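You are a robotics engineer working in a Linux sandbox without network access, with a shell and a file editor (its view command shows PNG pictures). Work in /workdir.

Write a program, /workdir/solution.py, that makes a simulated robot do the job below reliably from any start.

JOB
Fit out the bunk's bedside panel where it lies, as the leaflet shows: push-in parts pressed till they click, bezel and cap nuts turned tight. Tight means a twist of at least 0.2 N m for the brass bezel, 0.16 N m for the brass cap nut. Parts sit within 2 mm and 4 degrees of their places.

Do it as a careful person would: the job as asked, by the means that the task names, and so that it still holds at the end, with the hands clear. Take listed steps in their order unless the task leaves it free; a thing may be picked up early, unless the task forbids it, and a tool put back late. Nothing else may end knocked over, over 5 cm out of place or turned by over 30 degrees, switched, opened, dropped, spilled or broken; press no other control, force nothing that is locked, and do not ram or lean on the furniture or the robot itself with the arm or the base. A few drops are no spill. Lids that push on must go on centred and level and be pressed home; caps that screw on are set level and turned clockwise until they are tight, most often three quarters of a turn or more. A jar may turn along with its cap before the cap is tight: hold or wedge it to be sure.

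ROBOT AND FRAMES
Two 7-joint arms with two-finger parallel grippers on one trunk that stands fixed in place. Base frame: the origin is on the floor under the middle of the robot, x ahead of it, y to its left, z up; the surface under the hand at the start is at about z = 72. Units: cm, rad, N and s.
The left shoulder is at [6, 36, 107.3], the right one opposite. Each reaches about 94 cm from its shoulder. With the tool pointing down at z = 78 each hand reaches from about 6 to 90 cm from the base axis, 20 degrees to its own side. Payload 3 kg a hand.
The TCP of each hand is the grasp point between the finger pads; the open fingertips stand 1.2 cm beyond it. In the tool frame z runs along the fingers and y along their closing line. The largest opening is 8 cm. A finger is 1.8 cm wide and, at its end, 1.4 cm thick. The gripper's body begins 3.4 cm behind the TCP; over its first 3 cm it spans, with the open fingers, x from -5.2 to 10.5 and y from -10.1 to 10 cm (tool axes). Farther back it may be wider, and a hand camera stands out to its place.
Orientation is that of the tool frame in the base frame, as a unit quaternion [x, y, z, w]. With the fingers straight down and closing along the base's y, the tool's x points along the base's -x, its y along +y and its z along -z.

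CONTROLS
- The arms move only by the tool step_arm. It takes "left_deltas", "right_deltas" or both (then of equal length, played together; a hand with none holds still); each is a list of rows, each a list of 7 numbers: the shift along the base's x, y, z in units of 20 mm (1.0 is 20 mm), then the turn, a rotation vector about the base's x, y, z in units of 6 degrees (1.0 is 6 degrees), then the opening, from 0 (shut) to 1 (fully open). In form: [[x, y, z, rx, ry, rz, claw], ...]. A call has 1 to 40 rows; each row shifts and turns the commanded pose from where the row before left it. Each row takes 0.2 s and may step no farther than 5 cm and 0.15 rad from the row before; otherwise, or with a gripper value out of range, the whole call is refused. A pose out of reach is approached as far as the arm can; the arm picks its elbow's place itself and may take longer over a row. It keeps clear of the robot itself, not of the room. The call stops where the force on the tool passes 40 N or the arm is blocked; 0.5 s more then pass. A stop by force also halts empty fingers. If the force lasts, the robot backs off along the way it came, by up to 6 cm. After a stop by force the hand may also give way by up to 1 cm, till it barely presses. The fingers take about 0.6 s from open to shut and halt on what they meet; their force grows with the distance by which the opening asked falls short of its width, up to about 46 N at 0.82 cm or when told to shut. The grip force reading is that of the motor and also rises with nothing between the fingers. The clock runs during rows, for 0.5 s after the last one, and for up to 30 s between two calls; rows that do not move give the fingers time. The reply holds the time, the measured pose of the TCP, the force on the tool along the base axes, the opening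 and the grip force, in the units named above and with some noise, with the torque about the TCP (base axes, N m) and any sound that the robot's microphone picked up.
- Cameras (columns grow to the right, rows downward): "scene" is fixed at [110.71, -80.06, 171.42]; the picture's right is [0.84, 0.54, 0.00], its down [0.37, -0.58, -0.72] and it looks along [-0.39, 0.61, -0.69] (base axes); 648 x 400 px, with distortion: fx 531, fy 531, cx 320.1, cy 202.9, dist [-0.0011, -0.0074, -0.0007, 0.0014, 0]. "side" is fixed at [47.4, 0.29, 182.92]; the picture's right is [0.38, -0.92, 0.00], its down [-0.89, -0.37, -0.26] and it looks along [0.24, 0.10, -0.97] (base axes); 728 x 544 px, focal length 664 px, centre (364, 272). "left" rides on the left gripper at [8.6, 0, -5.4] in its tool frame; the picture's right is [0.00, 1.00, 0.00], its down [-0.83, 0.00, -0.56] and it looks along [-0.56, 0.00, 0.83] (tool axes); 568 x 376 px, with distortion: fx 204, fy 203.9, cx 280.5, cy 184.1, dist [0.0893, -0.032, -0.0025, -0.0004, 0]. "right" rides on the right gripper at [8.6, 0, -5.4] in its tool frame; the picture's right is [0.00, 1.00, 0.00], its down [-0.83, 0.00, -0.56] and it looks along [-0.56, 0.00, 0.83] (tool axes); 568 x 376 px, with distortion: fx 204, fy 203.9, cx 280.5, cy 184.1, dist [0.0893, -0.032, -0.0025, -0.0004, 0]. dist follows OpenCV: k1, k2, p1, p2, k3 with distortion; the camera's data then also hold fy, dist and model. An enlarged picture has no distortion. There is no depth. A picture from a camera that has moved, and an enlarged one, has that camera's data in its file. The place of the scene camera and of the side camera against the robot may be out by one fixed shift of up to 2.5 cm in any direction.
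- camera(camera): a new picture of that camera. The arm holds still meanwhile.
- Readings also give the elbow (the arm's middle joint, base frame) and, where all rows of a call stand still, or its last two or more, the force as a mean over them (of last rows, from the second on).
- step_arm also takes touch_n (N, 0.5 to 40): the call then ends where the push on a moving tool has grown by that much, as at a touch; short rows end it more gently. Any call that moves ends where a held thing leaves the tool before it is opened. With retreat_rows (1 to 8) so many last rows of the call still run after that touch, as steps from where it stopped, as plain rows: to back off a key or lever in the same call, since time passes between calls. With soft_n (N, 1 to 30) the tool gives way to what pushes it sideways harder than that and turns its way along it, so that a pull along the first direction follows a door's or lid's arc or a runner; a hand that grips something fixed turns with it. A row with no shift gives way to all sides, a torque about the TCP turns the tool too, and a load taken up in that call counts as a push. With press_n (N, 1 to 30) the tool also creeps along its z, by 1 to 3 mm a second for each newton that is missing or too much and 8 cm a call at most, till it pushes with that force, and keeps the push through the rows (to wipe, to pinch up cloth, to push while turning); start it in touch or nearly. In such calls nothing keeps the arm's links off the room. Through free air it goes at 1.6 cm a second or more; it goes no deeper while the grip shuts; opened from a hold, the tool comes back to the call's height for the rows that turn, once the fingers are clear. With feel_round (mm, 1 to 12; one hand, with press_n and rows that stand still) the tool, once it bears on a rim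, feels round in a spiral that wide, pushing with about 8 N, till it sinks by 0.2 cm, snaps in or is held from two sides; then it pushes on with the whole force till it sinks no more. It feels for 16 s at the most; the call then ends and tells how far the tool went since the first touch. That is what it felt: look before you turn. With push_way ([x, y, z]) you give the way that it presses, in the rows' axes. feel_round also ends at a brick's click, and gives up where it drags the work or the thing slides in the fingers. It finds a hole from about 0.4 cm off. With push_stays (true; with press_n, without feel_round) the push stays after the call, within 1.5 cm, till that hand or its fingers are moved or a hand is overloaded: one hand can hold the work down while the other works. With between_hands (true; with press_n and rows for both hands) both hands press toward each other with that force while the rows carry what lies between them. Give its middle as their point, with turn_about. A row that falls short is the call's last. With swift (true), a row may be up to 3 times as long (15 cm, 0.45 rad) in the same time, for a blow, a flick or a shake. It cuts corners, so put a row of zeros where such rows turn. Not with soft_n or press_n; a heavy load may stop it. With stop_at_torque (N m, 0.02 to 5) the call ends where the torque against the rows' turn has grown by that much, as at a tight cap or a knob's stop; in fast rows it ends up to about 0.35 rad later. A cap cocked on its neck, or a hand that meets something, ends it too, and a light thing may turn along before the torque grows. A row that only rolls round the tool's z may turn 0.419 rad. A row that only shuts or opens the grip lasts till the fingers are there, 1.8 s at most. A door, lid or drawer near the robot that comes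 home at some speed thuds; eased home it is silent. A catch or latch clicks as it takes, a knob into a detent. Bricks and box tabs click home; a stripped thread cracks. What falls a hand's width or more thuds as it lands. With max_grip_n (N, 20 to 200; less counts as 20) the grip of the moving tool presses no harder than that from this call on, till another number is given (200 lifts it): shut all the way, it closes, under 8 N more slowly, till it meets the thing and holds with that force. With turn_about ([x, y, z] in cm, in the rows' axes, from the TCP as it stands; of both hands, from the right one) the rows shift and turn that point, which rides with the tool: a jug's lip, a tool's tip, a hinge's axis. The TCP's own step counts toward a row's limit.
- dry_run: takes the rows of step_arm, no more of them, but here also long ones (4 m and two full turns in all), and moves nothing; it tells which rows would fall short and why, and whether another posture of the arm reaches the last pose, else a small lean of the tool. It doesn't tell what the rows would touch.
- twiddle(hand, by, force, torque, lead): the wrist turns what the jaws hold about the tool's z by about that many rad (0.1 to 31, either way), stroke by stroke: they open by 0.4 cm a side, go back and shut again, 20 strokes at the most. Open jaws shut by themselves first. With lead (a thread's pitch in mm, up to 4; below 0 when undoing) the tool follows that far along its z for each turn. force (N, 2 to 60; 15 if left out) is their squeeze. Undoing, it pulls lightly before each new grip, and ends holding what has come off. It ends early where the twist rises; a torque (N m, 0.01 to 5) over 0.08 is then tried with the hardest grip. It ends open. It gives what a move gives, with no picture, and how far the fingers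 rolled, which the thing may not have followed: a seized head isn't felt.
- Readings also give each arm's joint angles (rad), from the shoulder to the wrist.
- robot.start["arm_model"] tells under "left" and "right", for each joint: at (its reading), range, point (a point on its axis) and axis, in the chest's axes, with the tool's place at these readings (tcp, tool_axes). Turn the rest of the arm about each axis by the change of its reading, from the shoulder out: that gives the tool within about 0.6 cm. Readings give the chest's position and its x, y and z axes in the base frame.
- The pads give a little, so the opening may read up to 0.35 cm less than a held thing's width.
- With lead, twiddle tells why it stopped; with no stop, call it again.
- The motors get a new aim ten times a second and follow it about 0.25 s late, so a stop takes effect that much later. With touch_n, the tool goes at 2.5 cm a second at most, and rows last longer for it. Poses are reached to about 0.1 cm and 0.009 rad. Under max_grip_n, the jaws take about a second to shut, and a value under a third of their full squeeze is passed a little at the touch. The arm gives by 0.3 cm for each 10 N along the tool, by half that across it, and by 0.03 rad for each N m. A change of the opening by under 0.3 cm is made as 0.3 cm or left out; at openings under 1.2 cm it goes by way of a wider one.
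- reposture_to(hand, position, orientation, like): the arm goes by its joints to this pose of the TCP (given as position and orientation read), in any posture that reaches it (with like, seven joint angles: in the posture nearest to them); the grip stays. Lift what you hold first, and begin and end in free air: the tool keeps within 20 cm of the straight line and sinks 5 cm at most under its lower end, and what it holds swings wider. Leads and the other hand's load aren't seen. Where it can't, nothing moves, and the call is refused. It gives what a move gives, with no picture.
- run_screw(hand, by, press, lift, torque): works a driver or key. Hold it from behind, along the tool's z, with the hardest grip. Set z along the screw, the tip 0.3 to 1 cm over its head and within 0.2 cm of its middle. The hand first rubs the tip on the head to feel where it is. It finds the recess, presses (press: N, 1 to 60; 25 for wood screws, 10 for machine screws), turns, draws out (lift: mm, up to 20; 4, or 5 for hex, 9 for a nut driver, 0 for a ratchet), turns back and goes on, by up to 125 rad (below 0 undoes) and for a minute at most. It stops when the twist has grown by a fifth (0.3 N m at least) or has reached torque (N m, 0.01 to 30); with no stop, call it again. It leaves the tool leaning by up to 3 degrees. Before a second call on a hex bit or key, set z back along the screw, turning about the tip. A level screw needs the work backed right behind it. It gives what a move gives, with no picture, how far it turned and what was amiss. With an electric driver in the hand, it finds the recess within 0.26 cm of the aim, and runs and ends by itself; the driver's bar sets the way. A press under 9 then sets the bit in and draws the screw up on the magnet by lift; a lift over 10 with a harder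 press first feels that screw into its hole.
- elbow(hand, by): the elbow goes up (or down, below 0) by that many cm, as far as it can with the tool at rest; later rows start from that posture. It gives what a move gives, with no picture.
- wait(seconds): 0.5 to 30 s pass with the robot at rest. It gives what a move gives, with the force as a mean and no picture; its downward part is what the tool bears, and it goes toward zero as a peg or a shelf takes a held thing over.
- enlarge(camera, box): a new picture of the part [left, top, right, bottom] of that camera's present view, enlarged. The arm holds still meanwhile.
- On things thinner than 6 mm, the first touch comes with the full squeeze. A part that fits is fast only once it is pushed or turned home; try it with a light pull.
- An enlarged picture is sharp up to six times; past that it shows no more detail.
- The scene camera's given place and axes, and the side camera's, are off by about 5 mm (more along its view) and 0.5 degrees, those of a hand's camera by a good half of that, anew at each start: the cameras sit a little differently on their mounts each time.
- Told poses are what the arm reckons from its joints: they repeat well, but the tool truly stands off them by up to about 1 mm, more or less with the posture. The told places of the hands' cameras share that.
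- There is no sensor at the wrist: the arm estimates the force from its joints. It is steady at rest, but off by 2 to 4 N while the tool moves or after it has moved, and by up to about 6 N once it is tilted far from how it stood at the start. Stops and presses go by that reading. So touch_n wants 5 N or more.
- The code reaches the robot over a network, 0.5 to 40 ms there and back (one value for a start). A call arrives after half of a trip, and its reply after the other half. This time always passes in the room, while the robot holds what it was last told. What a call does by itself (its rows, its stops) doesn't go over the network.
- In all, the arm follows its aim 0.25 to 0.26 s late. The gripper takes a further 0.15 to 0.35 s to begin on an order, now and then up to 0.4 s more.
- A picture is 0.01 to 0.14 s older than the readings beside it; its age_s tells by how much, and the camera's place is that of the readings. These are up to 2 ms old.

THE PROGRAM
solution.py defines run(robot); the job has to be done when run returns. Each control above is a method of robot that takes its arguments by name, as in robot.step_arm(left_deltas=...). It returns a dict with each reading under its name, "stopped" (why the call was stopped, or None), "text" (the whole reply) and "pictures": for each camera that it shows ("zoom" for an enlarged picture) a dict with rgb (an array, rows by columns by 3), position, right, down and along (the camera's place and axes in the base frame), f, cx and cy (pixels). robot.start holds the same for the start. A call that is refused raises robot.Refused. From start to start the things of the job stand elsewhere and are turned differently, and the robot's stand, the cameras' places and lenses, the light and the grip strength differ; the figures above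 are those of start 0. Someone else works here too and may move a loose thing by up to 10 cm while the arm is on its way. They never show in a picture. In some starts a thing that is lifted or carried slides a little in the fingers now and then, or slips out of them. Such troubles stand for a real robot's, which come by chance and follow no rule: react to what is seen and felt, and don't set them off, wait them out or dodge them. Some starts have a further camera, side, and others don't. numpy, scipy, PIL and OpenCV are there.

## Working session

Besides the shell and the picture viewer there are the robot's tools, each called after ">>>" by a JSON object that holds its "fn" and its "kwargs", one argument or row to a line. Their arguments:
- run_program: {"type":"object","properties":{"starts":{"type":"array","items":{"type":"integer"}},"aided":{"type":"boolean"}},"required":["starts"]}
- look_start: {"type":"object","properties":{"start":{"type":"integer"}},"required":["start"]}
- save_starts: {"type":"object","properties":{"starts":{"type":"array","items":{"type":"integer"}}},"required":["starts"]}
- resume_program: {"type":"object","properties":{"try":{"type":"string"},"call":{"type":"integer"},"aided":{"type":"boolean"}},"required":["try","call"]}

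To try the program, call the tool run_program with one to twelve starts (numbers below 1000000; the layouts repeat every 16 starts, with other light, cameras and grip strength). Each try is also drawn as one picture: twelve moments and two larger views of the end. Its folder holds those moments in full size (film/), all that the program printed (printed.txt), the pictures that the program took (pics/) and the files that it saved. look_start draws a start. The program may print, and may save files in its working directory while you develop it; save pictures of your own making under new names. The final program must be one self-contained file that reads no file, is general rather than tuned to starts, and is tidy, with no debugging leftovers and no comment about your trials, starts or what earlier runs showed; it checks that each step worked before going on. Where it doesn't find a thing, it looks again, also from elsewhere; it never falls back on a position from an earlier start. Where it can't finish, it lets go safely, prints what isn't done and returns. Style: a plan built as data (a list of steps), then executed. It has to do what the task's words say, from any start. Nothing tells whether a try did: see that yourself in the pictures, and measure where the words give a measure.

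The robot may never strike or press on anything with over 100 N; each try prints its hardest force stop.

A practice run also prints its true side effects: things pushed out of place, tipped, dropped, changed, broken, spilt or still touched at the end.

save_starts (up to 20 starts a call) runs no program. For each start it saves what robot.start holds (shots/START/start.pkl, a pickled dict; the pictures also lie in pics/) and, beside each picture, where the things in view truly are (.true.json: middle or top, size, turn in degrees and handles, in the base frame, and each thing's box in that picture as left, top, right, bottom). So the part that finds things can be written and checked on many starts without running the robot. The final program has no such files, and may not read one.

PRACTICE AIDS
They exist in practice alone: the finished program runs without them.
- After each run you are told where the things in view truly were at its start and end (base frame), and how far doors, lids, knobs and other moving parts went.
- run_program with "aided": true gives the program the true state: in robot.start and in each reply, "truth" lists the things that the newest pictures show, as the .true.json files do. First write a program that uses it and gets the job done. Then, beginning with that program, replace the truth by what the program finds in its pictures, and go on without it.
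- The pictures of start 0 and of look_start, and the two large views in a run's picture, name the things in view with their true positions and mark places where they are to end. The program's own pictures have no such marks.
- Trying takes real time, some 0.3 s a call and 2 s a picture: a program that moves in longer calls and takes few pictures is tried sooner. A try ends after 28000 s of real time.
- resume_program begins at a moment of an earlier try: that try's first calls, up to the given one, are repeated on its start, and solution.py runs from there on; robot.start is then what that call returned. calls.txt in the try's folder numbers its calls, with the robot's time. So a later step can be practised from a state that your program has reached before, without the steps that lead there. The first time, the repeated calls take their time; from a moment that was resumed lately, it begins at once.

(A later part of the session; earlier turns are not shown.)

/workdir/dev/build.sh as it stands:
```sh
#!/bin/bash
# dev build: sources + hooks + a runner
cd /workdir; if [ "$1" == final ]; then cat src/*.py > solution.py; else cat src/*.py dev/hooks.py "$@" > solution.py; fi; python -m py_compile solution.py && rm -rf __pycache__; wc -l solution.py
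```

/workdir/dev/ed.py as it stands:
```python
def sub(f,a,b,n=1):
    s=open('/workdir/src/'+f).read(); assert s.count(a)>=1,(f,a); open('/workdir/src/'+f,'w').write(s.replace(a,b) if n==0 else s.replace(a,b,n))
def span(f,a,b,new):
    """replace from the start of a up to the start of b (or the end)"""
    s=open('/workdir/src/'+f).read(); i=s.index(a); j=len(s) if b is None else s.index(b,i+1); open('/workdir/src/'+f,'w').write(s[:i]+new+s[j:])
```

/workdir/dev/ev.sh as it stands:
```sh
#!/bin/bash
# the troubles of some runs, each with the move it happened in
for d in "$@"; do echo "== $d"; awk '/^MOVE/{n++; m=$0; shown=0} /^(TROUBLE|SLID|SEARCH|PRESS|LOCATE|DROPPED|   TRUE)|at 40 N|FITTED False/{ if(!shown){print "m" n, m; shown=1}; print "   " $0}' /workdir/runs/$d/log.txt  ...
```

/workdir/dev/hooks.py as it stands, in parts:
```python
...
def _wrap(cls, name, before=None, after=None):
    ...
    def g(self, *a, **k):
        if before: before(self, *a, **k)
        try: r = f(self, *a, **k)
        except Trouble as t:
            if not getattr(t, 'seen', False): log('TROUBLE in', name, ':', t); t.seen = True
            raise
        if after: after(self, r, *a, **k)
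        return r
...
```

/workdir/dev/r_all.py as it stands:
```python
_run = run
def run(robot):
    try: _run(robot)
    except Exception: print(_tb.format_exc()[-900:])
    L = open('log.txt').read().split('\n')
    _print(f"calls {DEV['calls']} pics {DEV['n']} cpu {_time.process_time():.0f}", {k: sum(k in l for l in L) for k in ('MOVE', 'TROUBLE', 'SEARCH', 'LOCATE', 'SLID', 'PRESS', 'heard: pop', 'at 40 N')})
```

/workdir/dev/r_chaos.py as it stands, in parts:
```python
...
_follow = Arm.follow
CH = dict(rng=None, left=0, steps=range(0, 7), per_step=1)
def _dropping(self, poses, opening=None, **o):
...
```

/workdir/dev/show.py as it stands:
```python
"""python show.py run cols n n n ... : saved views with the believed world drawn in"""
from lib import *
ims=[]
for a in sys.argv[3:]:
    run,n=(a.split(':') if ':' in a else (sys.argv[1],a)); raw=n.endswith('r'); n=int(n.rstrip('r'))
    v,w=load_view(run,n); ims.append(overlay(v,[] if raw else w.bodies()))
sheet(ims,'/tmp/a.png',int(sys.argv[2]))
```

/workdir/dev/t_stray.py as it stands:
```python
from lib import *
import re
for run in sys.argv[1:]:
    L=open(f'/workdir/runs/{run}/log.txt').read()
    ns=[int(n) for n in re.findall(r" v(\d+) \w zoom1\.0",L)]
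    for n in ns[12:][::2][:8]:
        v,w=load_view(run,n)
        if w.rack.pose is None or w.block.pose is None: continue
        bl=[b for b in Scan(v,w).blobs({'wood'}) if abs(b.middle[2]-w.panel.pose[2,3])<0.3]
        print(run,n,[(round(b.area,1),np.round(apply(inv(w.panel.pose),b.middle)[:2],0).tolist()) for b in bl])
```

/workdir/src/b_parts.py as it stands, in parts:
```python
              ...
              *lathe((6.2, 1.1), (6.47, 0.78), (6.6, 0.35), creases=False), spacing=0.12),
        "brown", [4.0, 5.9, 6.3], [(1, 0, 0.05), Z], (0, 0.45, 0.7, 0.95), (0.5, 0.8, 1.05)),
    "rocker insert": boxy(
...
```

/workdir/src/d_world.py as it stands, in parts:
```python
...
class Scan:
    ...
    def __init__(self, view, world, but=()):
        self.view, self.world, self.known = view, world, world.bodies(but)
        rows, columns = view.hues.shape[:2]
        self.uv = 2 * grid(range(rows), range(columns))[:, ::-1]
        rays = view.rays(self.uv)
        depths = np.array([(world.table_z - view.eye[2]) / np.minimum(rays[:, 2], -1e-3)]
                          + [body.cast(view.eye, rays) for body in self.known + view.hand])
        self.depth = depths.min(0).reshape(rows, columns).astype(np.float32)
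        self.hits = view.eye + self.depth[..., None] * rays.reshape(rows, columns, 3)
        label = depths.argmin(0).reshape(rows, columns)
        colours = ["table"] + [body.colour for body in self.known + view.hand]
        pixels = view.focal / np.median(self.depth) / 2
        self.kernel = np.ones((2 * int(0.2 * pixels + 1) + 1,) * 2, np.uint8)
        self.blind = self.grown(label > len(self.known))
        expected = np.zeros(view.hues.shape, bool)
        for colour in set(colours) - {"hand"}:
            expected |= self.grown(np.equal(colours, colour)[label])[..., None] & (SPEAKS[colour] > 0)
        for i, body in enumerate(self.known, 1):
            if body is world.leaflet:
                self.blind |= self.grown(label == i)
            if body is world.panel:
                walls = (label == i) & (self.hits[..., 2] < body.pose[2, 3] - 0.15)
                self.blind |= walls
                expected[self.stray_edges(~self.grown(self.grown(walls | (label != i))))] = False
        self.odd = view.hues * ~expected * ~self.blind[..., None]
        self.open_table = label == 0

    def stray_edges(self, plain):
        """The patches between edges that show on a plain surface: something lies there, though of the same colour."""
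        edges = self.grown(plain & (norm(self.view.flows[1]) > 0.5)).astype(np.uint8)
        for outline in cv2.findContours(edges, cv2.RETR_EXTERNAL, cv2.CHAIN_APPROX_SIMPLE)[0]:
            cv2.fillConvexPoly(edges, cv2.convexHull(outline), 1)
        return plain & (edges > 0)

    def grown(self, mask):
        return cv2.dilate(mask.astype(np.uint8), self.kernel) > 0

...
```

View /tmp/a.png

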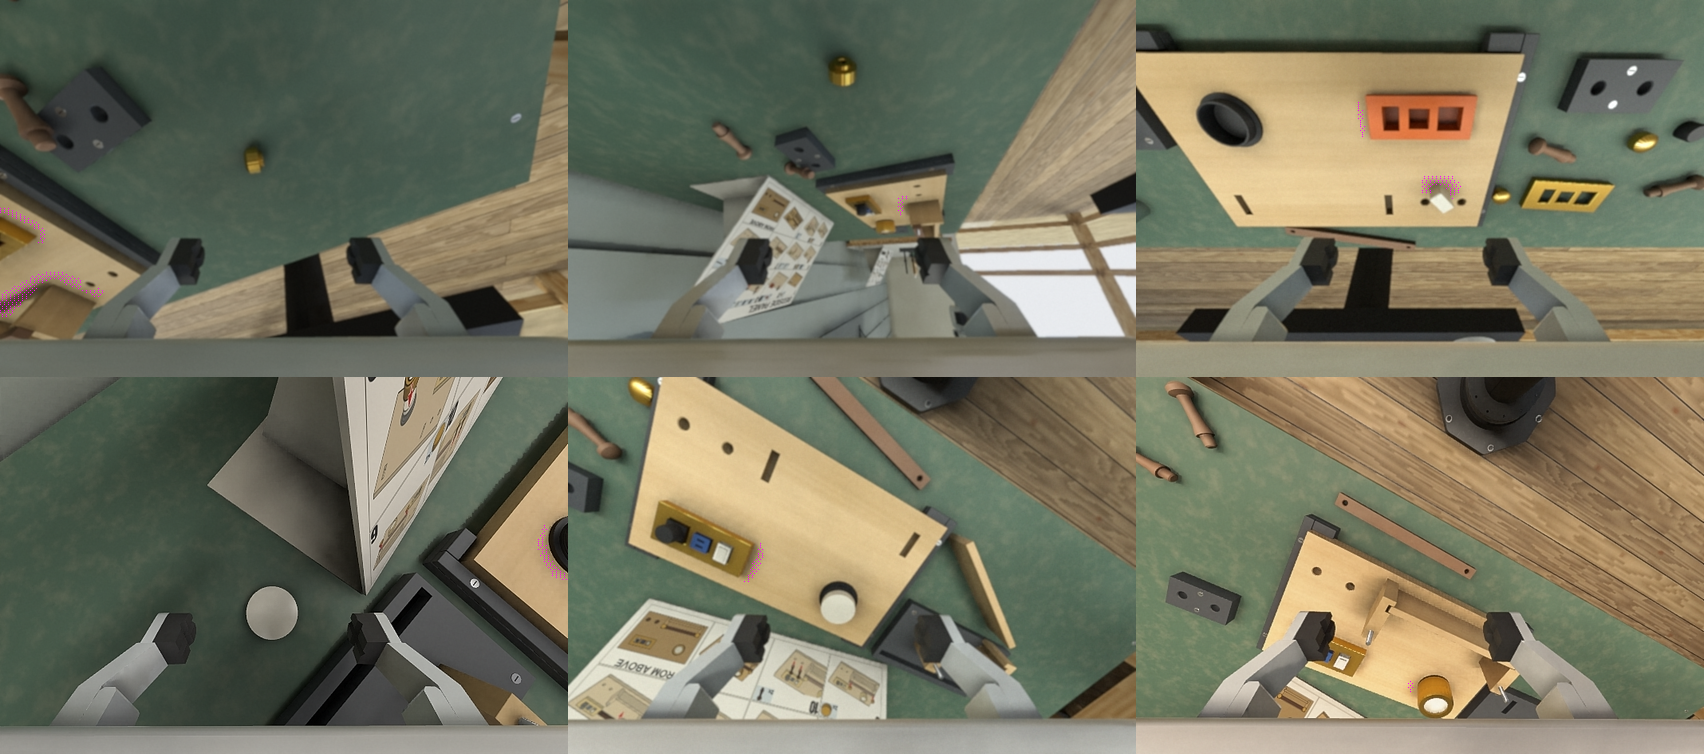

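```bash
cd /workdir/dev && python - <<'E'
from ed import *
sub('d_world.py',"expected[self.stray_edges(~self.grown(self.grown(walls | (label != i))))] = False","expected[self.stray_edges(~self.grown(walls | (label != i), 4))] = False")
sub('d_world.py',"""    def grown(self, mask):
        return cv2.dilate(mask.astype(np.uint8), self.kernel) > 0""","""    def grown(self, mask, times=1):
        return cv2.dilate(mask.astype(np.uint8), self.kernel, iterations=times) > 0""")
E
python t_stray.py 030_start26 030_start33 030_start25 030_start42 2>&1 | grep -v '\[\]' | cut -c1-200; sed -i 's/steps=range(0, 7)/steps=range(7, 18)/' r_chaos.py; grep -n "CH = " r_chaos.py; cd ..; dev/build.sh dev/r_chaos.py dev/r_all.py
```

```text
030_start33 153 [(np.float32(39.0), [-2.0, 2.0])]
030_start25 54 [(np.float32(7.7), [-3.0, -12.0])]
3:CH = dict(rng=None, left=0, steps=range(7, 18), per_step=1)
2419 solution.py
```

>>> {"fn": "run_program", "kwargs": {
  "starts": [9,17,31,3],
  "aided": true
}}

```text
start 9: the program ran to its end; ended at 1670 s after 802 calls; force stops 0; side effects: none; picture: runs/031_start9/film.png
truly, at the start (base frame, cm): opal lens middle [91.7, 24.6, 72.6], turned -176.0 degrees; ledge board middle [83.4, 23.5, 74.9], turned -90.0 degrees; book bar middle [55.1, -6.4, 72.5], turned -102.0 degrees; light can middle [78.7, 40.5, 73.9], turned -103.0 degrees; lamp module middle [62.1, 27.1, 73.4], turned 116.0 degrees; brass bezel middle [65.0, 36.9, 73.5], turned -101.0 degrees; mounting frame middle [56.6, -35.1, 73.7], turned -91.0 degrees; rocker insert middle [75.9, -60.5, 72.8], turned -18.0 degrees; charging insert middle [92.9, -36.1, 73.0], turned -144.0 degrees; dimmer insert middle [83.7, -53.4, 73.2], turned -38.0 degrees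; switch cover middle [65.0, -39.5, 72.6], turned -94.0 degrees; dimmer knob middle [75.0, -50.3, 72.8], turned -61.0 degrees; left ledge bracket middle [75.9, 28.5, 76.7], turned -90.0 degrees; brass cap nut middle [73.7, -45.2, 72.9], turned -99.0 degrees; right ledge bracket middle [75.9, 18.5, 76.7], turned -90.0 degrees; brass cap nut middle [65.0, -29.9, 72.9], turned 68.0 degrees
truly, at the end (base frame, cm): opal lens middle [76.9, 2.0, 77.5], turned 131.0 degrees; ledge board middle [63.2, -3.3, 77.6], turned 90.0 degrees; book bar middle [65.7, -1.4, 78.6], turned -88.0 degrees; light can middle [76.9, 2.1, 74.6], turned 157.0 degrees; lamp module middle [76.9, 2.0, 76.1], turned -24.0 degrees; brass bezel middle [76.9, 2.1, 76.9], turned -163.0 degrees; mounting frame middle [77.4, -17.4, 74.2], turned -90.0 degrees; rocker insert middle [77.4, -14.4, 75.4], turned -90.0 degrees; charging insert middle [77.4, -17.2, 75.4], turned -90.0 degrees; dimmer insert middle [77.4, -20.3, 75.9], turned -90.0 degrees; switch cover middle [77.4, -17.4, 75.7], turned -90.0 degrees; dimmer knob middle [77.4, -20.3, 77.6], turned 43.0 degrees; left ledge bracket middle [65.2, 6.6, 78.0], turned -90.0 degrees; brass cap nut middle [73.7, -45.2, 72.9], turned -99.0 degrees; right ledge bracket middle [65.2, -13.4, 78.0], turned -90.0 degrees; brass cap nut middle [65.0, -29.9, 72.9], turned 68.0 degrees
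Stopped at 13 book bar there is no way to grip the book bar
calls 802 pics 198 cpu 421 {'MOVE': 32, 'TROUBLE': 9, 'SEARCH': 4, 'LOCATE': 7, 'SLID': 1, 'PRESS': 0, 'heard: pop': 1, 'at 40 N': 0}

start 17: the program ran to its end; ended at 1071 s after 541 calls; force stops 1, the hardest at 42 N; side effects: none; picture: runs/031_start17/film.png
truly, at the start (base frame, cm): opal lens middle [58.5, 49.0, 72.6], turned -79.0 degrees; ledge board middle [83.4, 48.5, 74.9], turned -90.0 degrees; book bar middle [55.5, 16.1, 72.5], turned -84.0 degrees; light can middle [61.8, 40.4, 73.9], turned -118.0 degrees; lamp module middle [67.8, 55.6, 73.4], turned 9.0 degrees; brass bezel middle [93.2, 45.5, 73.5], turned 28.0 degrees; mounting frame middle [57.5, -14.7, 73.7], turned 84.0 degrees; rocker insert middle [65.1, -35.4, 72.8], turned 107.0 degrees; charging insert middle [73.0, -19.3, 73.0], turned 87.0 degrees; dimmer insert middle [64.4, -29.3, 73.2], turned -94.0 degrees; switch cover middle [68.6, -9.4, 72.6], turned -122.0 degrees; dimmer knob middle [64.3, -20.4, 72.8], turned 38.0 degrees; left ledge bracket middle [75.9, 53.5, 76.7], turned -90.0 degrees; brass cap nut middle [69.0, -25.6, 72.9], turned -91.0 degrees; right ledge bracket middle [75.9, 43.5, 76.7], turned -90.0 degrees; brass cap nut middle [59.7, -4.9, 72.9], turned -109.0 degrees
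truly, at the end (base frame, cm): opal lens middle [76.9, 27.0, 77.5], turned -86.0 degrees; ledge board middle [83.4, 48.5, 74.9], turned -90.0 degrees; book bar middle [55.5, 16.1, 72.5], turned -84.0 degrees; light can middle [76.9, 27.0, 74.6], turned -103.0 degrees; lamp module middle [76.9, 27.0, 76.1], turned 25.0 degrees; brass bezel middle [16.3, 7.7, 7.4], turned -156.0 degrees; mounting frame middle [77.4, 7.5, 74.2], turned -90.0 degrees; rocker insert middle [77.4, 10.5, 75.4], turned -90.0 degrees; charging insert middle [77.4, 7.7, 75.4], turned -90.0 degrees; dimmer insert middle [77.4, 4.6, 75.9], turned -90.0 degrees; switch cover middle [77.4, 7.5, 75.7], turned -90.0 degrees; dimmer knob middle [77.4, 4.6, 77.6], turned -71.0 degrees; left ledge bracket middle [75.9, 53.5, 76.7], turned -90.0 degrees; brass cap nut middle [69.0, -25.6, 72.9], turned -91.0 degrees; right ledge bracket middle [75.8, 43.5, 76.7], turned -90.0 degrees; brass cap nut middle [59.7, -4.9, 72.9], turned -109.0 degrees
Stopped at 9 brass bezel the brass bezel is nowhere to be seen
calls 541 pics 152 cpu 250 {'MOVE': 19, 'TROUBLE': 4, 'SEARCH': 2, 'LOCATE': 5, 'SLID': 0, 'PRESS': 1, 'heard: pop': 0, 'at 40 N': 0}

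start 31: the program ran to its end; ended at 1317 s after 645 calls; force stops 0; side effects: none; picture: runs/031_start31/film.png
truly, at the start (base frame, cm): opal lens middle [60.8, 40.8, 72.6], turned 168.0 degrees; ledge board middle [83.4, 33.5, 74.9], turned -90.0 degrees; book bar middle [56.0, -2.7, 72.5], turned -82.0 degrees; light can middle [60.4, 51.9, 73.9], turned -115.0 degrees; lamp module middle [68.0, 39.9, 73.4], turned -25.0 degrees; brass bezel middle [59.1, 29.6, 73.5], turned 32.0 degrees; mounting frame middle [57.5, -28.3, 73.7], turned -170.0 degrees; rocker insert middle [56.6, -44.7, 72.8], turned 36.0 degrees; charging insert middle [70.0, -24.5, 73.0], turned -59.0 degrees; dimmer insert middle [58.5, -39.0, 73.2], turned 179.0 degrees; switch cover middle [90.7, -28.3, 72.6], turned 104.0 degrees; dimmer knob middle [53.3, -19.1, 72.8], turned 67.0 degrees; left ledge bracket middle [75.9, 38.5, 76.7], turned -90.0 degrees; brass cap nut middle [82.3, -37.1, 72.9], turned -91.0 degrees; right ledge bracket middle [75.9, 28.5, 76.7], turned -90.0 degrees; brass cap nut middle [74.8, -49.5, 72.9], turned 152.0 degrees
truly, at the end (base frame, cm): opal lens middle [76.8, 12.0, 77.4], turned -48.0 degrees; ledge board middle [83.4, 33.5, 74.9], turned -90.0 degrees; book bar middle [56.0, -2.7, 72.5], turned -82.0 degrees; light can middle [76.9, 11.9, 74.6], turned -103.0 degrees; lamp module middle [76.9, 11.9, 76.1], turned 124.0 degrees; brass bezel middle [76.9, 11.9, 76.9], turned 151.0 degrees; mounting frame middle [77.4, -7.6, 74.2], turned -90.0 degrees; rocker insert middle [77.4, -4.6, 75.4], turned -90.0 degrees; charging insert middle [77.4, -7.4, 75.4], turned -89.0 degrees; dimmer insert middle [77.4,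 -10.5, 75.9], turned -90.0 degrees; switch cover middle [77.4, -7.6, 75.7], turned -90.0 degrees; dimmer knob middle [77.4, -10.5, 77.6], turned 18.0 degrees; left ledge bracket middle [73.7, 30.7, 77.7], turned -90.0 degrees; brass cap nut middle [82.3, -37.1, 72.9], turned -91.0 degrees; right ledge bracket middle [75.9, 28.3, 76.7], turned -90.0 degrees; brass cap nut middle [74.8, -49.5, 72.9], turned 152.0 degrees
Stopped at 10 left ledge bracket the left ledge bracket is nowhere to be seen
calls 645 pics 178 cpu 279 {'MOVE': 23, 'TROUBLE': 6, 'SEARCH': 2, 'LOCATE': 6, 'SLID': 2, 'PRESS': 0, 'heard: pop': 1, 'at 40 N': 0}

start 3: the program ran to its end; ended at 1114 s after 532 calls; force stops 0; side effects: none; picture: runs/031_start3/film.png
truly, at the start (base frame, cm): opal lens middle [56.2, 27.2, 72.6], turned 78.0 degrees; ledge board middle [83.4, 23.5, 74.9], turned -90.0 degrees; book bar middle [54.8, -14.4, 72.5], turned 79.0 degrees; light can middle [57.8, 15.5, 73.9], turned -173.0 degrees; lamp module middle [66.1, 30.7, 73.4], turned -17.0 degrees; brass bezel middle [67.3, 22.8, 73.5], turned -81.0 degrees; mounting frame middle [65.9, -60.9, 73.7], turned -1.0 degrees; rocker insert middle [92.7, -45.9, 72.8], turned -9.0 degrees; charging insert middle [85.2, -48.8, 73.0], turned -100.0 degrees; dimmer insert middle [88.2, -35.2, 73.2], turned -159.0 degrees; switch cover middle [63.3, -36.9, 72.6], turned -87.0 degrees; dimmer knob middle [87.5, -43.2, 72.8], turned -88.0 degrees; left ledge bracket middle [75.9, 28.5, 76.7], turned -90.0 degrees; brass cap nut middle [59.3, -49.0, 72.9], turned -91.0 degrees; right ledge bracket middle [75.9, 18.5, 76.7], turned -90.0 degrees; brass cap nut middle [54.3, -33.8, 72.9], turned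 109.0 degrees
truly, at the end (base frame, cm): opal lens middle [76.9, 2.1, 77.4], turned -87.0 degrees; ledge board middle [83.4, 23.5, 74.9], turned -90.0 degrees; book bar middle [54.8, -14.4, 72.5], turned 79.0 degrees; light can middle [76.9, 2.1, 74.6], turned -53.0 degrees; lamp module middle [76.9, 2.1, 76.1], turned 104.0 degrees; brass bezel middle [76.9, 2.1, 76.9], turned -31.0 degrees; mounting frame middle [77.4, -17.5, 74.2], turned -90.0 degrees; rocker insert middle [77.4, -14.5, 75.4], turned -90.0 degrees; charging insert middle [77.4, -17.3, 75.4], turned -90.0 degrees; dimmer insert middle [77.4, -20.4, 75.9], turned -90.0 degrees; switch cover middle [77.4, -17.5, 75.7], turned -90.0 degrees; dimmer knob middle [77.4, -20.4, 77.6], turned -163.0 degrees; left ledge bracket middle [75.9, 28.5, 76.7], turned -90.0 degrees; brass cap nut middle [59.3, -49.0, 72.9], turned -91.0 degrees; right ledge bracket middle [75.9, 18.5, 76.7], turned -90.0 degrees; brass cap nut middle [54.3, -33.8, 72.9], turned 109.0 degrees
Stopped at 10 left ledge bracket the left ledge bracket is nowhere to be seen
calls 532 pics 152 cpu 216 {'MOVE': 17, 'TROUBLE': 3, 'SEARCH': 2, 'LOCATE': 4, 'SLID': 2, 'PRESS': 0, 'heard: pop': 0, 'at 40 N': 0}
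```

```bash
cd /workdir && N=40 W=190 dev/ev.sh 031_start9 031_start17 031_start31 031_start3 | sed 's/ g\[[^|]*|/ /; s/ y[-0-9.]* t[-0-9.]* r[-0-9.]*//g; s/TROUBLE in//'
```

```text
== 031_start9
m3 MOVE rocker insert r  [ 76.03 -60.6 73.68] -> put [ 63.04 -16.42 76.83] cost 16.7
  sight : the rocker insert is not where it was
 LOCATE rocker insert v[53, 54, 55] -> [ 80.38 -62.65 72.92] up[ 1. -0. -0.01] x155 z165 score25.1 cover0.82 q0.86 9.2s
m15 MOVE opal lens l  [91.55 24.73 73.86] -> put [70.26 -0.71 77.03] cost 15.5 ROUGH
 DROPPED opal lens at [81.93 11.58 81.33]
 TRUE 
  carry : the left arm was stopped: the held thing left the tool
 SEARCH opal lens
 LOCATE opal lens v[104, 105, 106] -> [68.46 14.36 72.77] up[ 0.02 -0.03 -1. ] x129 z-176 score36.6 cover0.87 q0.67 7.3s
m20 MOVE dimmer knob r  [ 75.1 -50.39 73.67] -> SEAT [ 77.54 -20.44 78.53] cost 5.3
 DROPPED dimmer knob at [ 76.93 -28.59 79.85]
 TRUE dimmer knob [75.3, -36.6, 72.8] yaw101.0 tilt180 z[72.0, 73.6] 
  enter : the right arm was stopped: the held thing left the tool
 LOCATE dimmer knob v[124, 125, 126] -> [ 75.3 -36.62 72.86] up[-0. 0. -1.] x121 z-53 score8.9 cover0.60 q0.77 7.0s
m22 MOVE dimmer knob r  [ 70.34 -25.15 76.9 ] -> put [ 63.04 -23.55 76.8 ] cost 21.5
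 SLID dimmer knob [-0.28 -0.03 0.1 ] [ 0.06 0.37 -0.03]
m26 MOVE left ledge bracket l  [75.55 28.38 78.37] -> SEAT [64.88 6.46 79.63] cost 4.7
 DROPPED left ledge bracket at [66.5 8.97 82.9 ]
 TRUE left ledge bracket [66.5, 8.9, 79.3] yaw-90.0 tilt0 z[75.1, 83.5] 
  enter : the left arm was stopped: the held thing left the tool
 SEARCH left ledge bracket
 LOCATE left ledge bracket v[154, 155, 156] -> [66.51 8.88 79.28] up[-0. -0. 1.] x-90 z-7 score26.7 cover0.32 q0.75 7.9s
m28 MOVE right ledge bracket l  [75.54 18.38 78.37] -> SEAT [ 64.89 -13.54 79.63] cost 4.9
 DROPPED right ledge bracket at [ 65.25 -13.58 82.13]
 TRUE right ledge bracket [65.9, -12.6, 79.0] yaw-90.0 tilt15 z[74.2, 83.8] 
  enter : the left arm was stopped: the held thing left the tool
 SEARCH right ledge bracket
 LOCATE right ledge bracket v[170, 171, 172] -> [ 65.92 -12.68 78.98] up[ 0.18 -0.17 0.97] x-90 z46 score29.1 cover0.26 q0.82 7.4s
m30 MOVE book bar l  [56.17 -1.75 73.57] -> put [68.53 33.79 73.58] cost 11.1
 DROPPED book bar at [60.84 12.82 83.42]
 TRUE book bar [58.3, 14.4, 72.5] yaw-110.0 tilt180 z[72.0, 73.0] 
  carry : the left arm was stopped: the held thing left the tool
 LOCATE book bar v[182, 183, 184] -> [58.3 14.35 72.57] up[0.01 0.03 1. ] x70 z-32 score96.8 cover0.82 q0.87 7.8s
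m32 MOVE book bar l  [59.33 17.16 73.69] -> SEAT [67.28 -0.54 81.73] cost 5.8
 DROPPED book bar at [66.11 -1.28 85.35]
 TRUE book bar [65.7, -1.4, 78.6] yaw-88.0 tilt164 z[75.1, 82.1] 
  enter : the left arm was stopped: the held thing left the tool
 LOCATE book bar v[194, 195, 196] -> [65.76 -1.54 78.62] up[-0.27 0.01 0.96] x-88 z-91 score72.0 cover0.58 q0.87 8.9s
  next_move : there is no way to grip the book bar
 SEARCH book bar
== 031_start17
m1 MOVE peg r  [84.8 -9.09 75.48] -> DRAG [ 85.41 -12.53 75.48] cost 12.0 ROUGH
 LOCATE peg v[39, 40, 41] -> [83.63 -6.62 72.88] up[ 1. -0. 0.07] x105 z-75 score21.2 cover0.71 q0.77 11.4s
m2 MOVE peg r  [84.78 -8.83 75.52] -> DRAG [ 85.38 -12.28 75.52] cost 12.3 ROUGH
 LOCATE peg v[46, 47, 48] -> [85.24 -6.04 72.92] up[ 0.99 -0.1 0.05] x-164 z-47 score22.9 cover0.71 q0.79 9.9s
m3 MOVE peg r  [87.11 -8.01 75.61] -> DRAG [ 86.5 -11.46 75.61] cost 12.7 ROUGH
 SEARCH peg
 LOCATE peg v[56, 57, 58] -> [83.95 -8.9 74.04] up[-0.83 -0.4 -0.37] x-141 z-13 score21.2 cover0.72 q0.81 9.0s
m4 MOVE mounting frame l  [ 58.04 -10.16 75.84] -> SEAT [77.3 2.81 76.32] cost 9.9
 PRESS mounting frame
m14 MOVE opal lens l  [58.47 49.07 73.44] -> SEAT [76.95 27.02 78.22] cost 6.8
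 DROPPED opal lens at [67.73 37.94 78.55]
 TRUE opal lens [66.7, 40.3, 72.6] yaw-134.0 tilt0 z[72.0, 73.3] 
  enter : the left arm was stopped: the held thing left the tool
 LOCATE opal lens v[108, 109, 110] -> [66.67 40.23 72.71] up[0.02 0.02 1. ] x117 z-20 score33.3 cover0.91 q0.76 7.2s
m17 MOVE brass bezel l  [92.81 45.3 74.79] -> put [65.66 54.81 74.8 ] cost 12.8 ROUGH
 DROPPED brass bezel at [82.73 48.66 83.93]
 TRUE brass bezel [78.2, 47.5, 76.7] yaw75.0 tilt90 z[72.7, 80.7] 
  carry : the left arm was stopped: the held thing left the tool
 LOCATE brass bezel v[125, 126, 127] -> [78.21 47.51 76.78] up[ 0.34 0.94 -0. ] x-106 z164 score44.0 cover0.83 q0.90 7.7s
m19 MOVE brass bezel l  [62.97 32.8 77.96] -> put [65.96 54.52 73.72] cost 11.9
  sight : the brass bezel is not where it was
 SEARCH brass bezel
  find : the brass bezel is nowhere to be seen
== 031_start31
m1 MOVE mounting frame r  [ 57.52 -28.35 76.12] -> SEAT [77.51 -7.51 76.63] cost 5.9
  sight : the mounting frame is not where it was
 LOCATE mounting frame v[42, 43, 44] -> [ 66.21 -30.39 73.88] up[ 0. -0. 1.] x-171 z-29 score120.2 cover0.95 q0.81 10.6s
m12 MOVE switch cover r  [ 89.18 -23.5 73.77] -> put [65.52 1.68 76.93] cost 17.5
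 SLID switch cover [ 0.08 -0. 0.61] [ 0.19 0.12 -0.22]
m14 MOVE opal lens l  [60.9 40.84 73.6 ] -> SEAT [77. 11.99 78.38] cost 6.8
 DROPPED opal lens at [73.24 18.76 81.12]
 TRUE opal lens [73.1, 18.8, 75.7] yaw-88.0 tilt0 z[75.1, 76.4] 
  enter : the left arm was stopped: the held thing left the tool
 LOCATE opal lens v[99, 100, 101] -> [73.14 18.73 75.96] up[-0.02 -0.03 1. ] x-71 z-15 score32.8 cover0.90 q0.74 8.0s
m16 MOVE dimmer knob r  [ 53.36 -19.09 73.77] -> SEAT [ 77.52 -10.41 78.63] cost 6.0
 DROPPED dimmer knob at [ 75.44 -11.2 81.45]
 TRUE dimmer knob [67.1, -11.5, 76.2] yaw65.0 tilt90 z[74.8, 77.5] 
  enter : the right arm was stopped: the held thing left the tool
 SEARCH dimmer knob
 LOCATE dimmer knob v[113, 114, 115] -> [ 67.05 -11.45 76.38] up[ 0.03 -1. -0. ] x65 z155 score8.6 cover0.51 q0.85 7.7s
m17 MOVE dimmer knob r  [ 66.21 -11.08 76.98] -> put [ 63.02 -15.12 76.93] cost 14.1
 SLID dimmer knob [-0.19 0. 0.17] [-0.01 0.06 0.01]
m19 MOVE brass bezel l  [59.19 29.6 73.89] -> SEAT [77. 11.99 77.33] cost 6.2
 DROPPED brass bezel at [69.03 19.83 79.49]
 TRUE brass bezel [68.7, 30.1, 73.5] yaw-133.0 tilt180 z[72.0, 74.9] 
  enter : the left arm was stopped: the held thing left the tool
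 LOCATE brass bezel v[128, 129, 130] -> [68.78 30.08 73.67] up[ 0. -0. -1.] x-142 z-83 score45.7 cover0.62 q0.77 8.8s
m23 MOVE left ledge bracket l  [75.94 38.41 78.47] -> SEAT [65.24 16.48 79.73] cost 4.7
 DROPPED left ledge bracket at [73.63 33.52 85.94]
 TRUE left ledge bracket [73.7, 30.7, 77.7] yaw-90.0 tilt28 z[73.6, 81.8] 
  enter : the left arm was stopped: the held thing left the tool
 SEARCH left ledge bracket
 LOCATE left ledge bracket v[150, 151, 152] -> [72.72 31.23 76.92] up[-0.47 0.88 -0. ] x-89 z-179 score-1.8 cover-0.09 q0.40 7.9s
 LOCATE left ledge bracket v[173, 174, 175] -> [73.81 30.75 77.85] up[-0.45 -0. 0.89] x-90 z-89 score13.1 cover-0.08 q0.79 7.3s
  find : the left ledge bracket is nowhere to be seen
== 031_start3
m1 MOVE mounting frame r  [ 65.85 -60.96 76.04] -> SEAT [ 77.47 -17.51 76.54] cost 6.0
 SLID mounting frame [ 0.05 -0.01 0.35] [ 0. -0.33 -0.05]
m8 MOVE dimmer insert r  [ 87.76 -35.42 74.06] -> put [62.98 -1.01 77.22] cost 17.3
 SLID dimmer insert [ 0.15 -0.02 0.7 ] [ 0.22 1.04 -0.15]
m15 MOVE brass bezel l  [67.36 22.85 73.8 ] -> SEAT [76.98 1.99 77.24] cost 6.5
 DROPPED brass bezel at [75.78 4.55 82.31]
 TRUE brass bezel [75.8, 4.9, 78.1] yaw-82.0 tilt39 z[74.8, 81.3] 
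  enter : the left arm was stopped: the held thing left the tool
 SEARCH brass bezel
 LOCATE brass bezel v[103, 104, 105] -> [75.83 4.86 78.21] up[0.14 0.62 0.77] x-151 z109 score53.4 cover0.82 q0.84 8.0s
m17 MOVE left ledge bracket l  [75.94 28.46 78.39] -> SEAT [65.23 6.49 79.64] cost 4.7
 DROPPED left ledge bracket at [75.96 28.35 82.88]
 TRUE left ledge bracket [75.9, 28.5, 76.7] yaw-90.0 tilt0 z[72.5, 80.9] 
  enter : the left arm was stopped: the held thing left the tool
 SEARCH left ledge bracket
 LOCATE left ledge bracket v[116, 117, 118] -> [80.48 5.55 76.98] up[0.61 0.79 0.06] x-0 z-93 score1.8 cover-0.01 q0.39 7.7s
 LOCATE left ledge bracket v[127, 128, 129] -> [75.13 29.13 78.14] up[ 0.04 -0.1 0.99] x-92 z16 score-1.0 cover-0.18 q0.47 6.2s
 LOCATE left ledge bracket v[150, 151, 152] -> [80.3 -1.37 76.88] up[ 0.64 0.46 -0.62] x-0 z-50 score1.8 cover-0.00 q0.38 7.7s
  find : the left ledge bracket is nowhere to be seen
```

```bash
cd /workdir/dev && python show.py 031_start17 3 35 39 46 56 57 58; grep -n -A40 "^=== STEP 0" ../runs/031_start17/log.txt | grep -v "fit \[" | sed 's/ M\[[^]]*\]//; s/  */ /g' | cut -c1-170 | head -24; grep -E "^   (peg|block|leaflet|panel)" ../runs/031_start17/log.txt
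```

```text
107:=== STEP 0 mounting frame cpu51
108-MOVE peg r g[ 2.47 -0.53 5.85] w0.00 | [84.8 -9.09 75.48] y30.0 t15.0 r-0.0 -> DRAG [ 85.41 -12.53 75.48] y30.0 t15.0 r-0.0 cost 12.0 ROUGH
109- #59 148s r step15 -> [84.75 -9.06 82.58] y30.0 t15.0 r-0.3 w8.02 F[ 0.8 0.1 -2. ] 
110- #60 v035 r zoom5.1 
112- #61 150s r step2 -> [84.85 -9.02 82.53] y30.0 t14.9 r0.3 w0.00 F[ 1. -0.1 -2.1] 
113- #62 151s r step4 -> [84.86 -8.98 76.21] y30.1 t15.1 r-0.1 w0.00 F[ 2. -0.4 -1. ] 
114- #63 v036 r zoom4.2 
116- #64 153s r step2 -> [84.85 -9.04 75.82] y29.6 t15.1 r-0.1 w0.00 F[ 1.5 -1.3 -0.8] 
117- #65 154s r step3 {'touch_n': 7} -> [84.9 -9.03 75.44] y29.6 t15.1 r-0.2 w0.00 F[ 1.8 -1.1 2. ] 
118- #66 155s r step5 {'press_n': 7, 'push_way': [0, 0, -1]} -> [84.99 -9.02 75.44] y29.6 t15.2 r-0.2 w0.00 F[ 1.5 -1.9 6.8] 
119- #67 158s r step13 {'press_n': 7, 'push_way': [0, 0, -1]} -> [ 85.54 -12.42 74.88] y29.6 t14.9 r0.3 w0.00 F[0.2 0.7 6. ] 
120- #68 160s r step4 -> [ 85.41 -12.54 82.47] y29.7 t15.0 r0.4 w0.00 F[ 0. -0.5 -1.6] 
121- #69 161s r step2 -> [ 85.42 -12.54 82.47] y29.7 t15.0 r0.4 w7.98 F[-0.2 -0.5 -1.5] 
122-FORGET peg [ 84.37 -10.28 72.88]
123- #70 v037 r zoom1.0 
124- #71 v038 r zoom5.1 
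125- identify brown 12 at[84.27 -6.04 71.96]: peg [83.67 -6.6 72.89] up[1. 0. 0.05] x106 z-74 score19.0 cover0.65 q0.76 sight0.99 good=True 1.0s
126- #72 165s r step7 -> [ 73.35 -10.46 85.87] y21.0 t-14.7 r-0.3 w7.98 F[ 3.6 -0.8 -0.9] 
127- #73 v039 r zoom3.5 
128- #74 168s r step14 -> [ 73.33 -10.45 85.9 ] y100.5 t-10.1 r0.1 w7.98 F[ 1.4 -1. -0.8] 
129- #75 v040 r zoom3.1 
130- #76 174s r step24 -> [ 73.33 -10.41 85.83] y-49.2 t-10.5 r-0.1 w7.98 F[ 0.4 -1.3 -1.4] 
131- #77 v041 r zoom3.2 
132-FORGET peg [83.67 -6.6 72.89]
   panel [71.95 16.52 75.07] -0.0
   block [ 79.99 -12.95  71.93] -0.1
   leaflet [94.88 12.44 71.92] -7.8
   peg [83.76 -6.83 72.88] up[ 1.   -0.    0.05] x102 z-78
   peg [ 87.7  -19.64  72.88] up[1.   0.   0.05] x-103 z77
```

View /tmp/a.png

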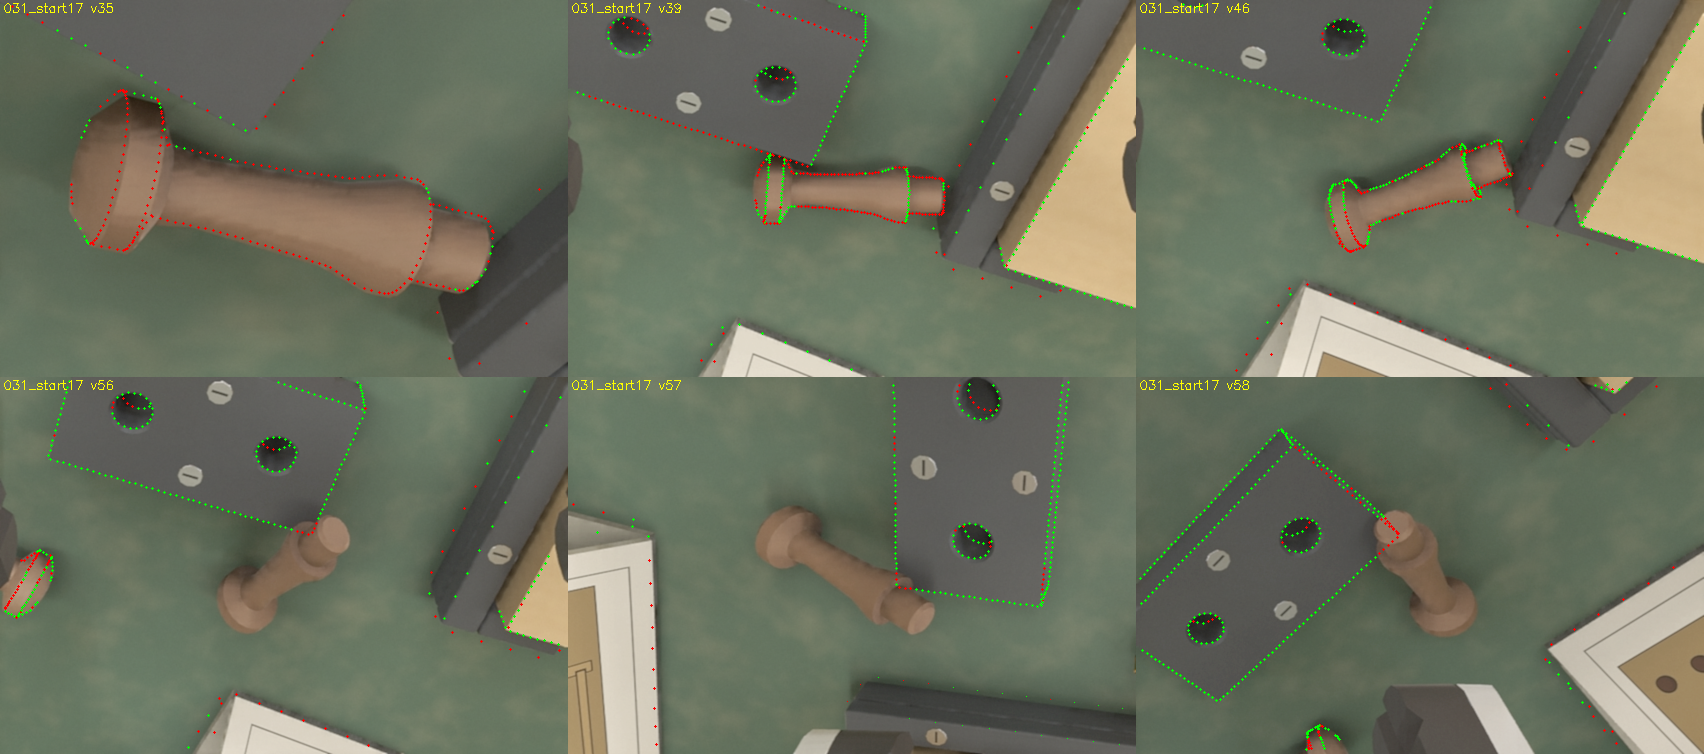

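```bash
cd /workdir/dev && cat t_case.py; python - <<'E'
from ed import *
sub('b_parts.py','"brown", [4.0, 5.9, 6.3],','"brown", [1.7, 4.0, 5.9, 6.3],')
E
timeout 500 python t_plan.py 1 2>&1 | cut -c1-170; cp ../runs/031_start17/s0.state /tmp/s17.state; ls -d ../runs/*_start1
```

```text
from t_plan import *
import pickle
def state_world(path):
    d=pickle.load(open(path,'rb')); w=World(); w.table_z=d['table_z']
    for k,T in d['fixtures'].items(): getattr(w,k).pose=T
    for p,(T,f) in zip(w.parts,d['parts']): p.pose,p.step=T,(min([s for s in PLAN if s.part==p.name],key=lambda s:norm((w.panel.pose@s.seat-T)[:3,3])) if f else None)
    return w
def upto(w,n):
    for p,st in list(zip(w.parts,PLAN))[:n]: p.pose=w.panel.pose@st.seat; p.step=st
    return w
def chain(w,arms,p,st):
    for i in range(5):
        t=time.time(); m=Planner(w,arms,p,st).plan()
        if m is None: print('  NO PLAN',p.name,p.middle,f'{time.time()-t:.1f}s'); return False
        print(' ',p.name[-12:].ljust(12),describe(m,p),f'roll{np.degrees(np.arcsin((p.pose@m.grasp)[2,1])):.0f} {time.time()-t:.1f}s'); p.pose=m.goal
        if m.place.step: return True
def topview(w,out,box=(45,105,-65,65),extra=()):
    H=Heights(w); a=cells_of(np.array([box[0],box[2],0.])); b=cells_of(np.array([box[1],box[3],0.]))
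    im=cv2.applyColorMap(np.clip((H.exact[a[0]:b[0],a[1]:b[1]]-w.table_z)*25,0,255).astype(np.uint8),cv2.COLORMAP_TURBO)[::-1,::-1,::-1]
    return np.ascontiguousarray(im)
if __name__=='__main__':
    w=state_world('../runs/023_start1/s17.state'); chain(w,arms_of(1),w.loose('peg')[0],PLAN[17]); ims=[topview(state_world('../runs/023_start1/s17.state'),0)]
    w=state_world('../runs/023_start9/s7.state'); ims.append(topview(w,0)); chain(w,arms_of(9),w.loose('opal lens')[0],PLAN[7])
    w=upto(true_world(10),13); ims.append(topview(w,0)); chain(w,arms_of(10),w.parts[13],PLAN[13])
    for s in (13,15):
        w=upto(true_world(s),6); ims.append(topview(w,0)); chain(w,arms_of(s),w.parts[6],PLAN[6])
    sheet([cv2.resize(i,None,fx=.65,fy=.65) for i in ims],'/tmp/a.png',2)
START 1
  0 peg          r g[ 2.47 -0.53  5.85] w0.00 | [84.9 -9.  75.5] yaw30 tilt15 slack0.94 -> DRAG [ 85.5 -12.4  75.5] yaw30 tilt15 slack1.36 cost 12.0 ROUGH 9.9s
  2 ocker insert r g[0.9 0.  1.8] w2.40 | [ 65.2 -35.6  73.7] yaw107 tilt30 slack15.14 -> put [63.4 -0.3 77. ] yaw-60 tilt-60 slack7.36 cost 12.1 7.8s
  3 rging insert r g[0.9 0.  1.8] w2.00 | [ 73.  -19.6  73.9] yaw87 tilt30 slack10.83 -> put [63.4 -0.3 77. ] yaw-60 tilt-60 slack7.36 cost 11.9 8.3s
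  4 immer insert r g[ 0.9 -0.   2.3] w2.36 | [ 64.4 -29.   74.1] yaw86 tilt-45 slack13.64 -> put [63.4 -0.3 77.4] yaw120 tilt45 slack9.29 cost 12.0 7.0s
  9 brass bezel  l g[-0.4   0.11  2.88] w5.80 | [92.8 45.4 74.9] yaw-168 tilt-34 slack0.51 -> put [65.7 54.8 74.9] yaw134 tilt-34 slack17.33 cost 12.8 ROUGH 3.9s
  12 book bar     l g[-3.  -0.   1.6] w1.80 | [55.2 19.1 73.6] yaw-84 tilt0 slack26.80 -> put [66.  57.5 73.6] yaw-90 tilt0 slack15.48 cost 11.1 0.3s
  16 peg          r g[1.01 0.27 3.3 ] w6.60 | [ 84.1 -10.2  74. ] yaw-167 tilt-15 slack1.61 -> put [ 66.  -21.5  74. ] yaw30 tilt0 slack17.22 cost 22.5 13.9s
  16 peg          r g[0.92 0.25 4.  ] w1.17 | [ 65.7 -20.9  73.9] yaw120 tilt-42 slack16.29 -> block [ 79.7 -16.3  76.4] yaw75 tilt45 slack6.67 cost 14.0 10.9s
  16 peg          r g[0.  0.  6.3] w2.20 | [ 80.  -15.4  78.7] yaw30 tilt-0 slack3.46 -> SEAT [65.8  6.5 80. ] yaw90 tilt-0 slack7.04 cost 6.3 6.6s
  17 peg          r g[ 1.01 -0.27  3.3 ] w6.60 | [ 87.5 -19.8  74. ] yaw167 tilt-15 slack0.92 -> put [ 66.  -21.4  74. ] yaw0 tilt-0 slack17.27 cost 22.7 6.5s
  17 peg          r g[ 0.92 -0.25  4.  ] w1.17 | [ 66.  -22.2  73.9] yaw-90 tilt-42 slack15.85 -> block [ 79.7 -16.3  76.4] yaw75 tilt45 slack6.67 cost 14.0 5.4s
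../runs/006_start1
../runs/007_start1
../runs/008_start1
../runs/023_start1
```

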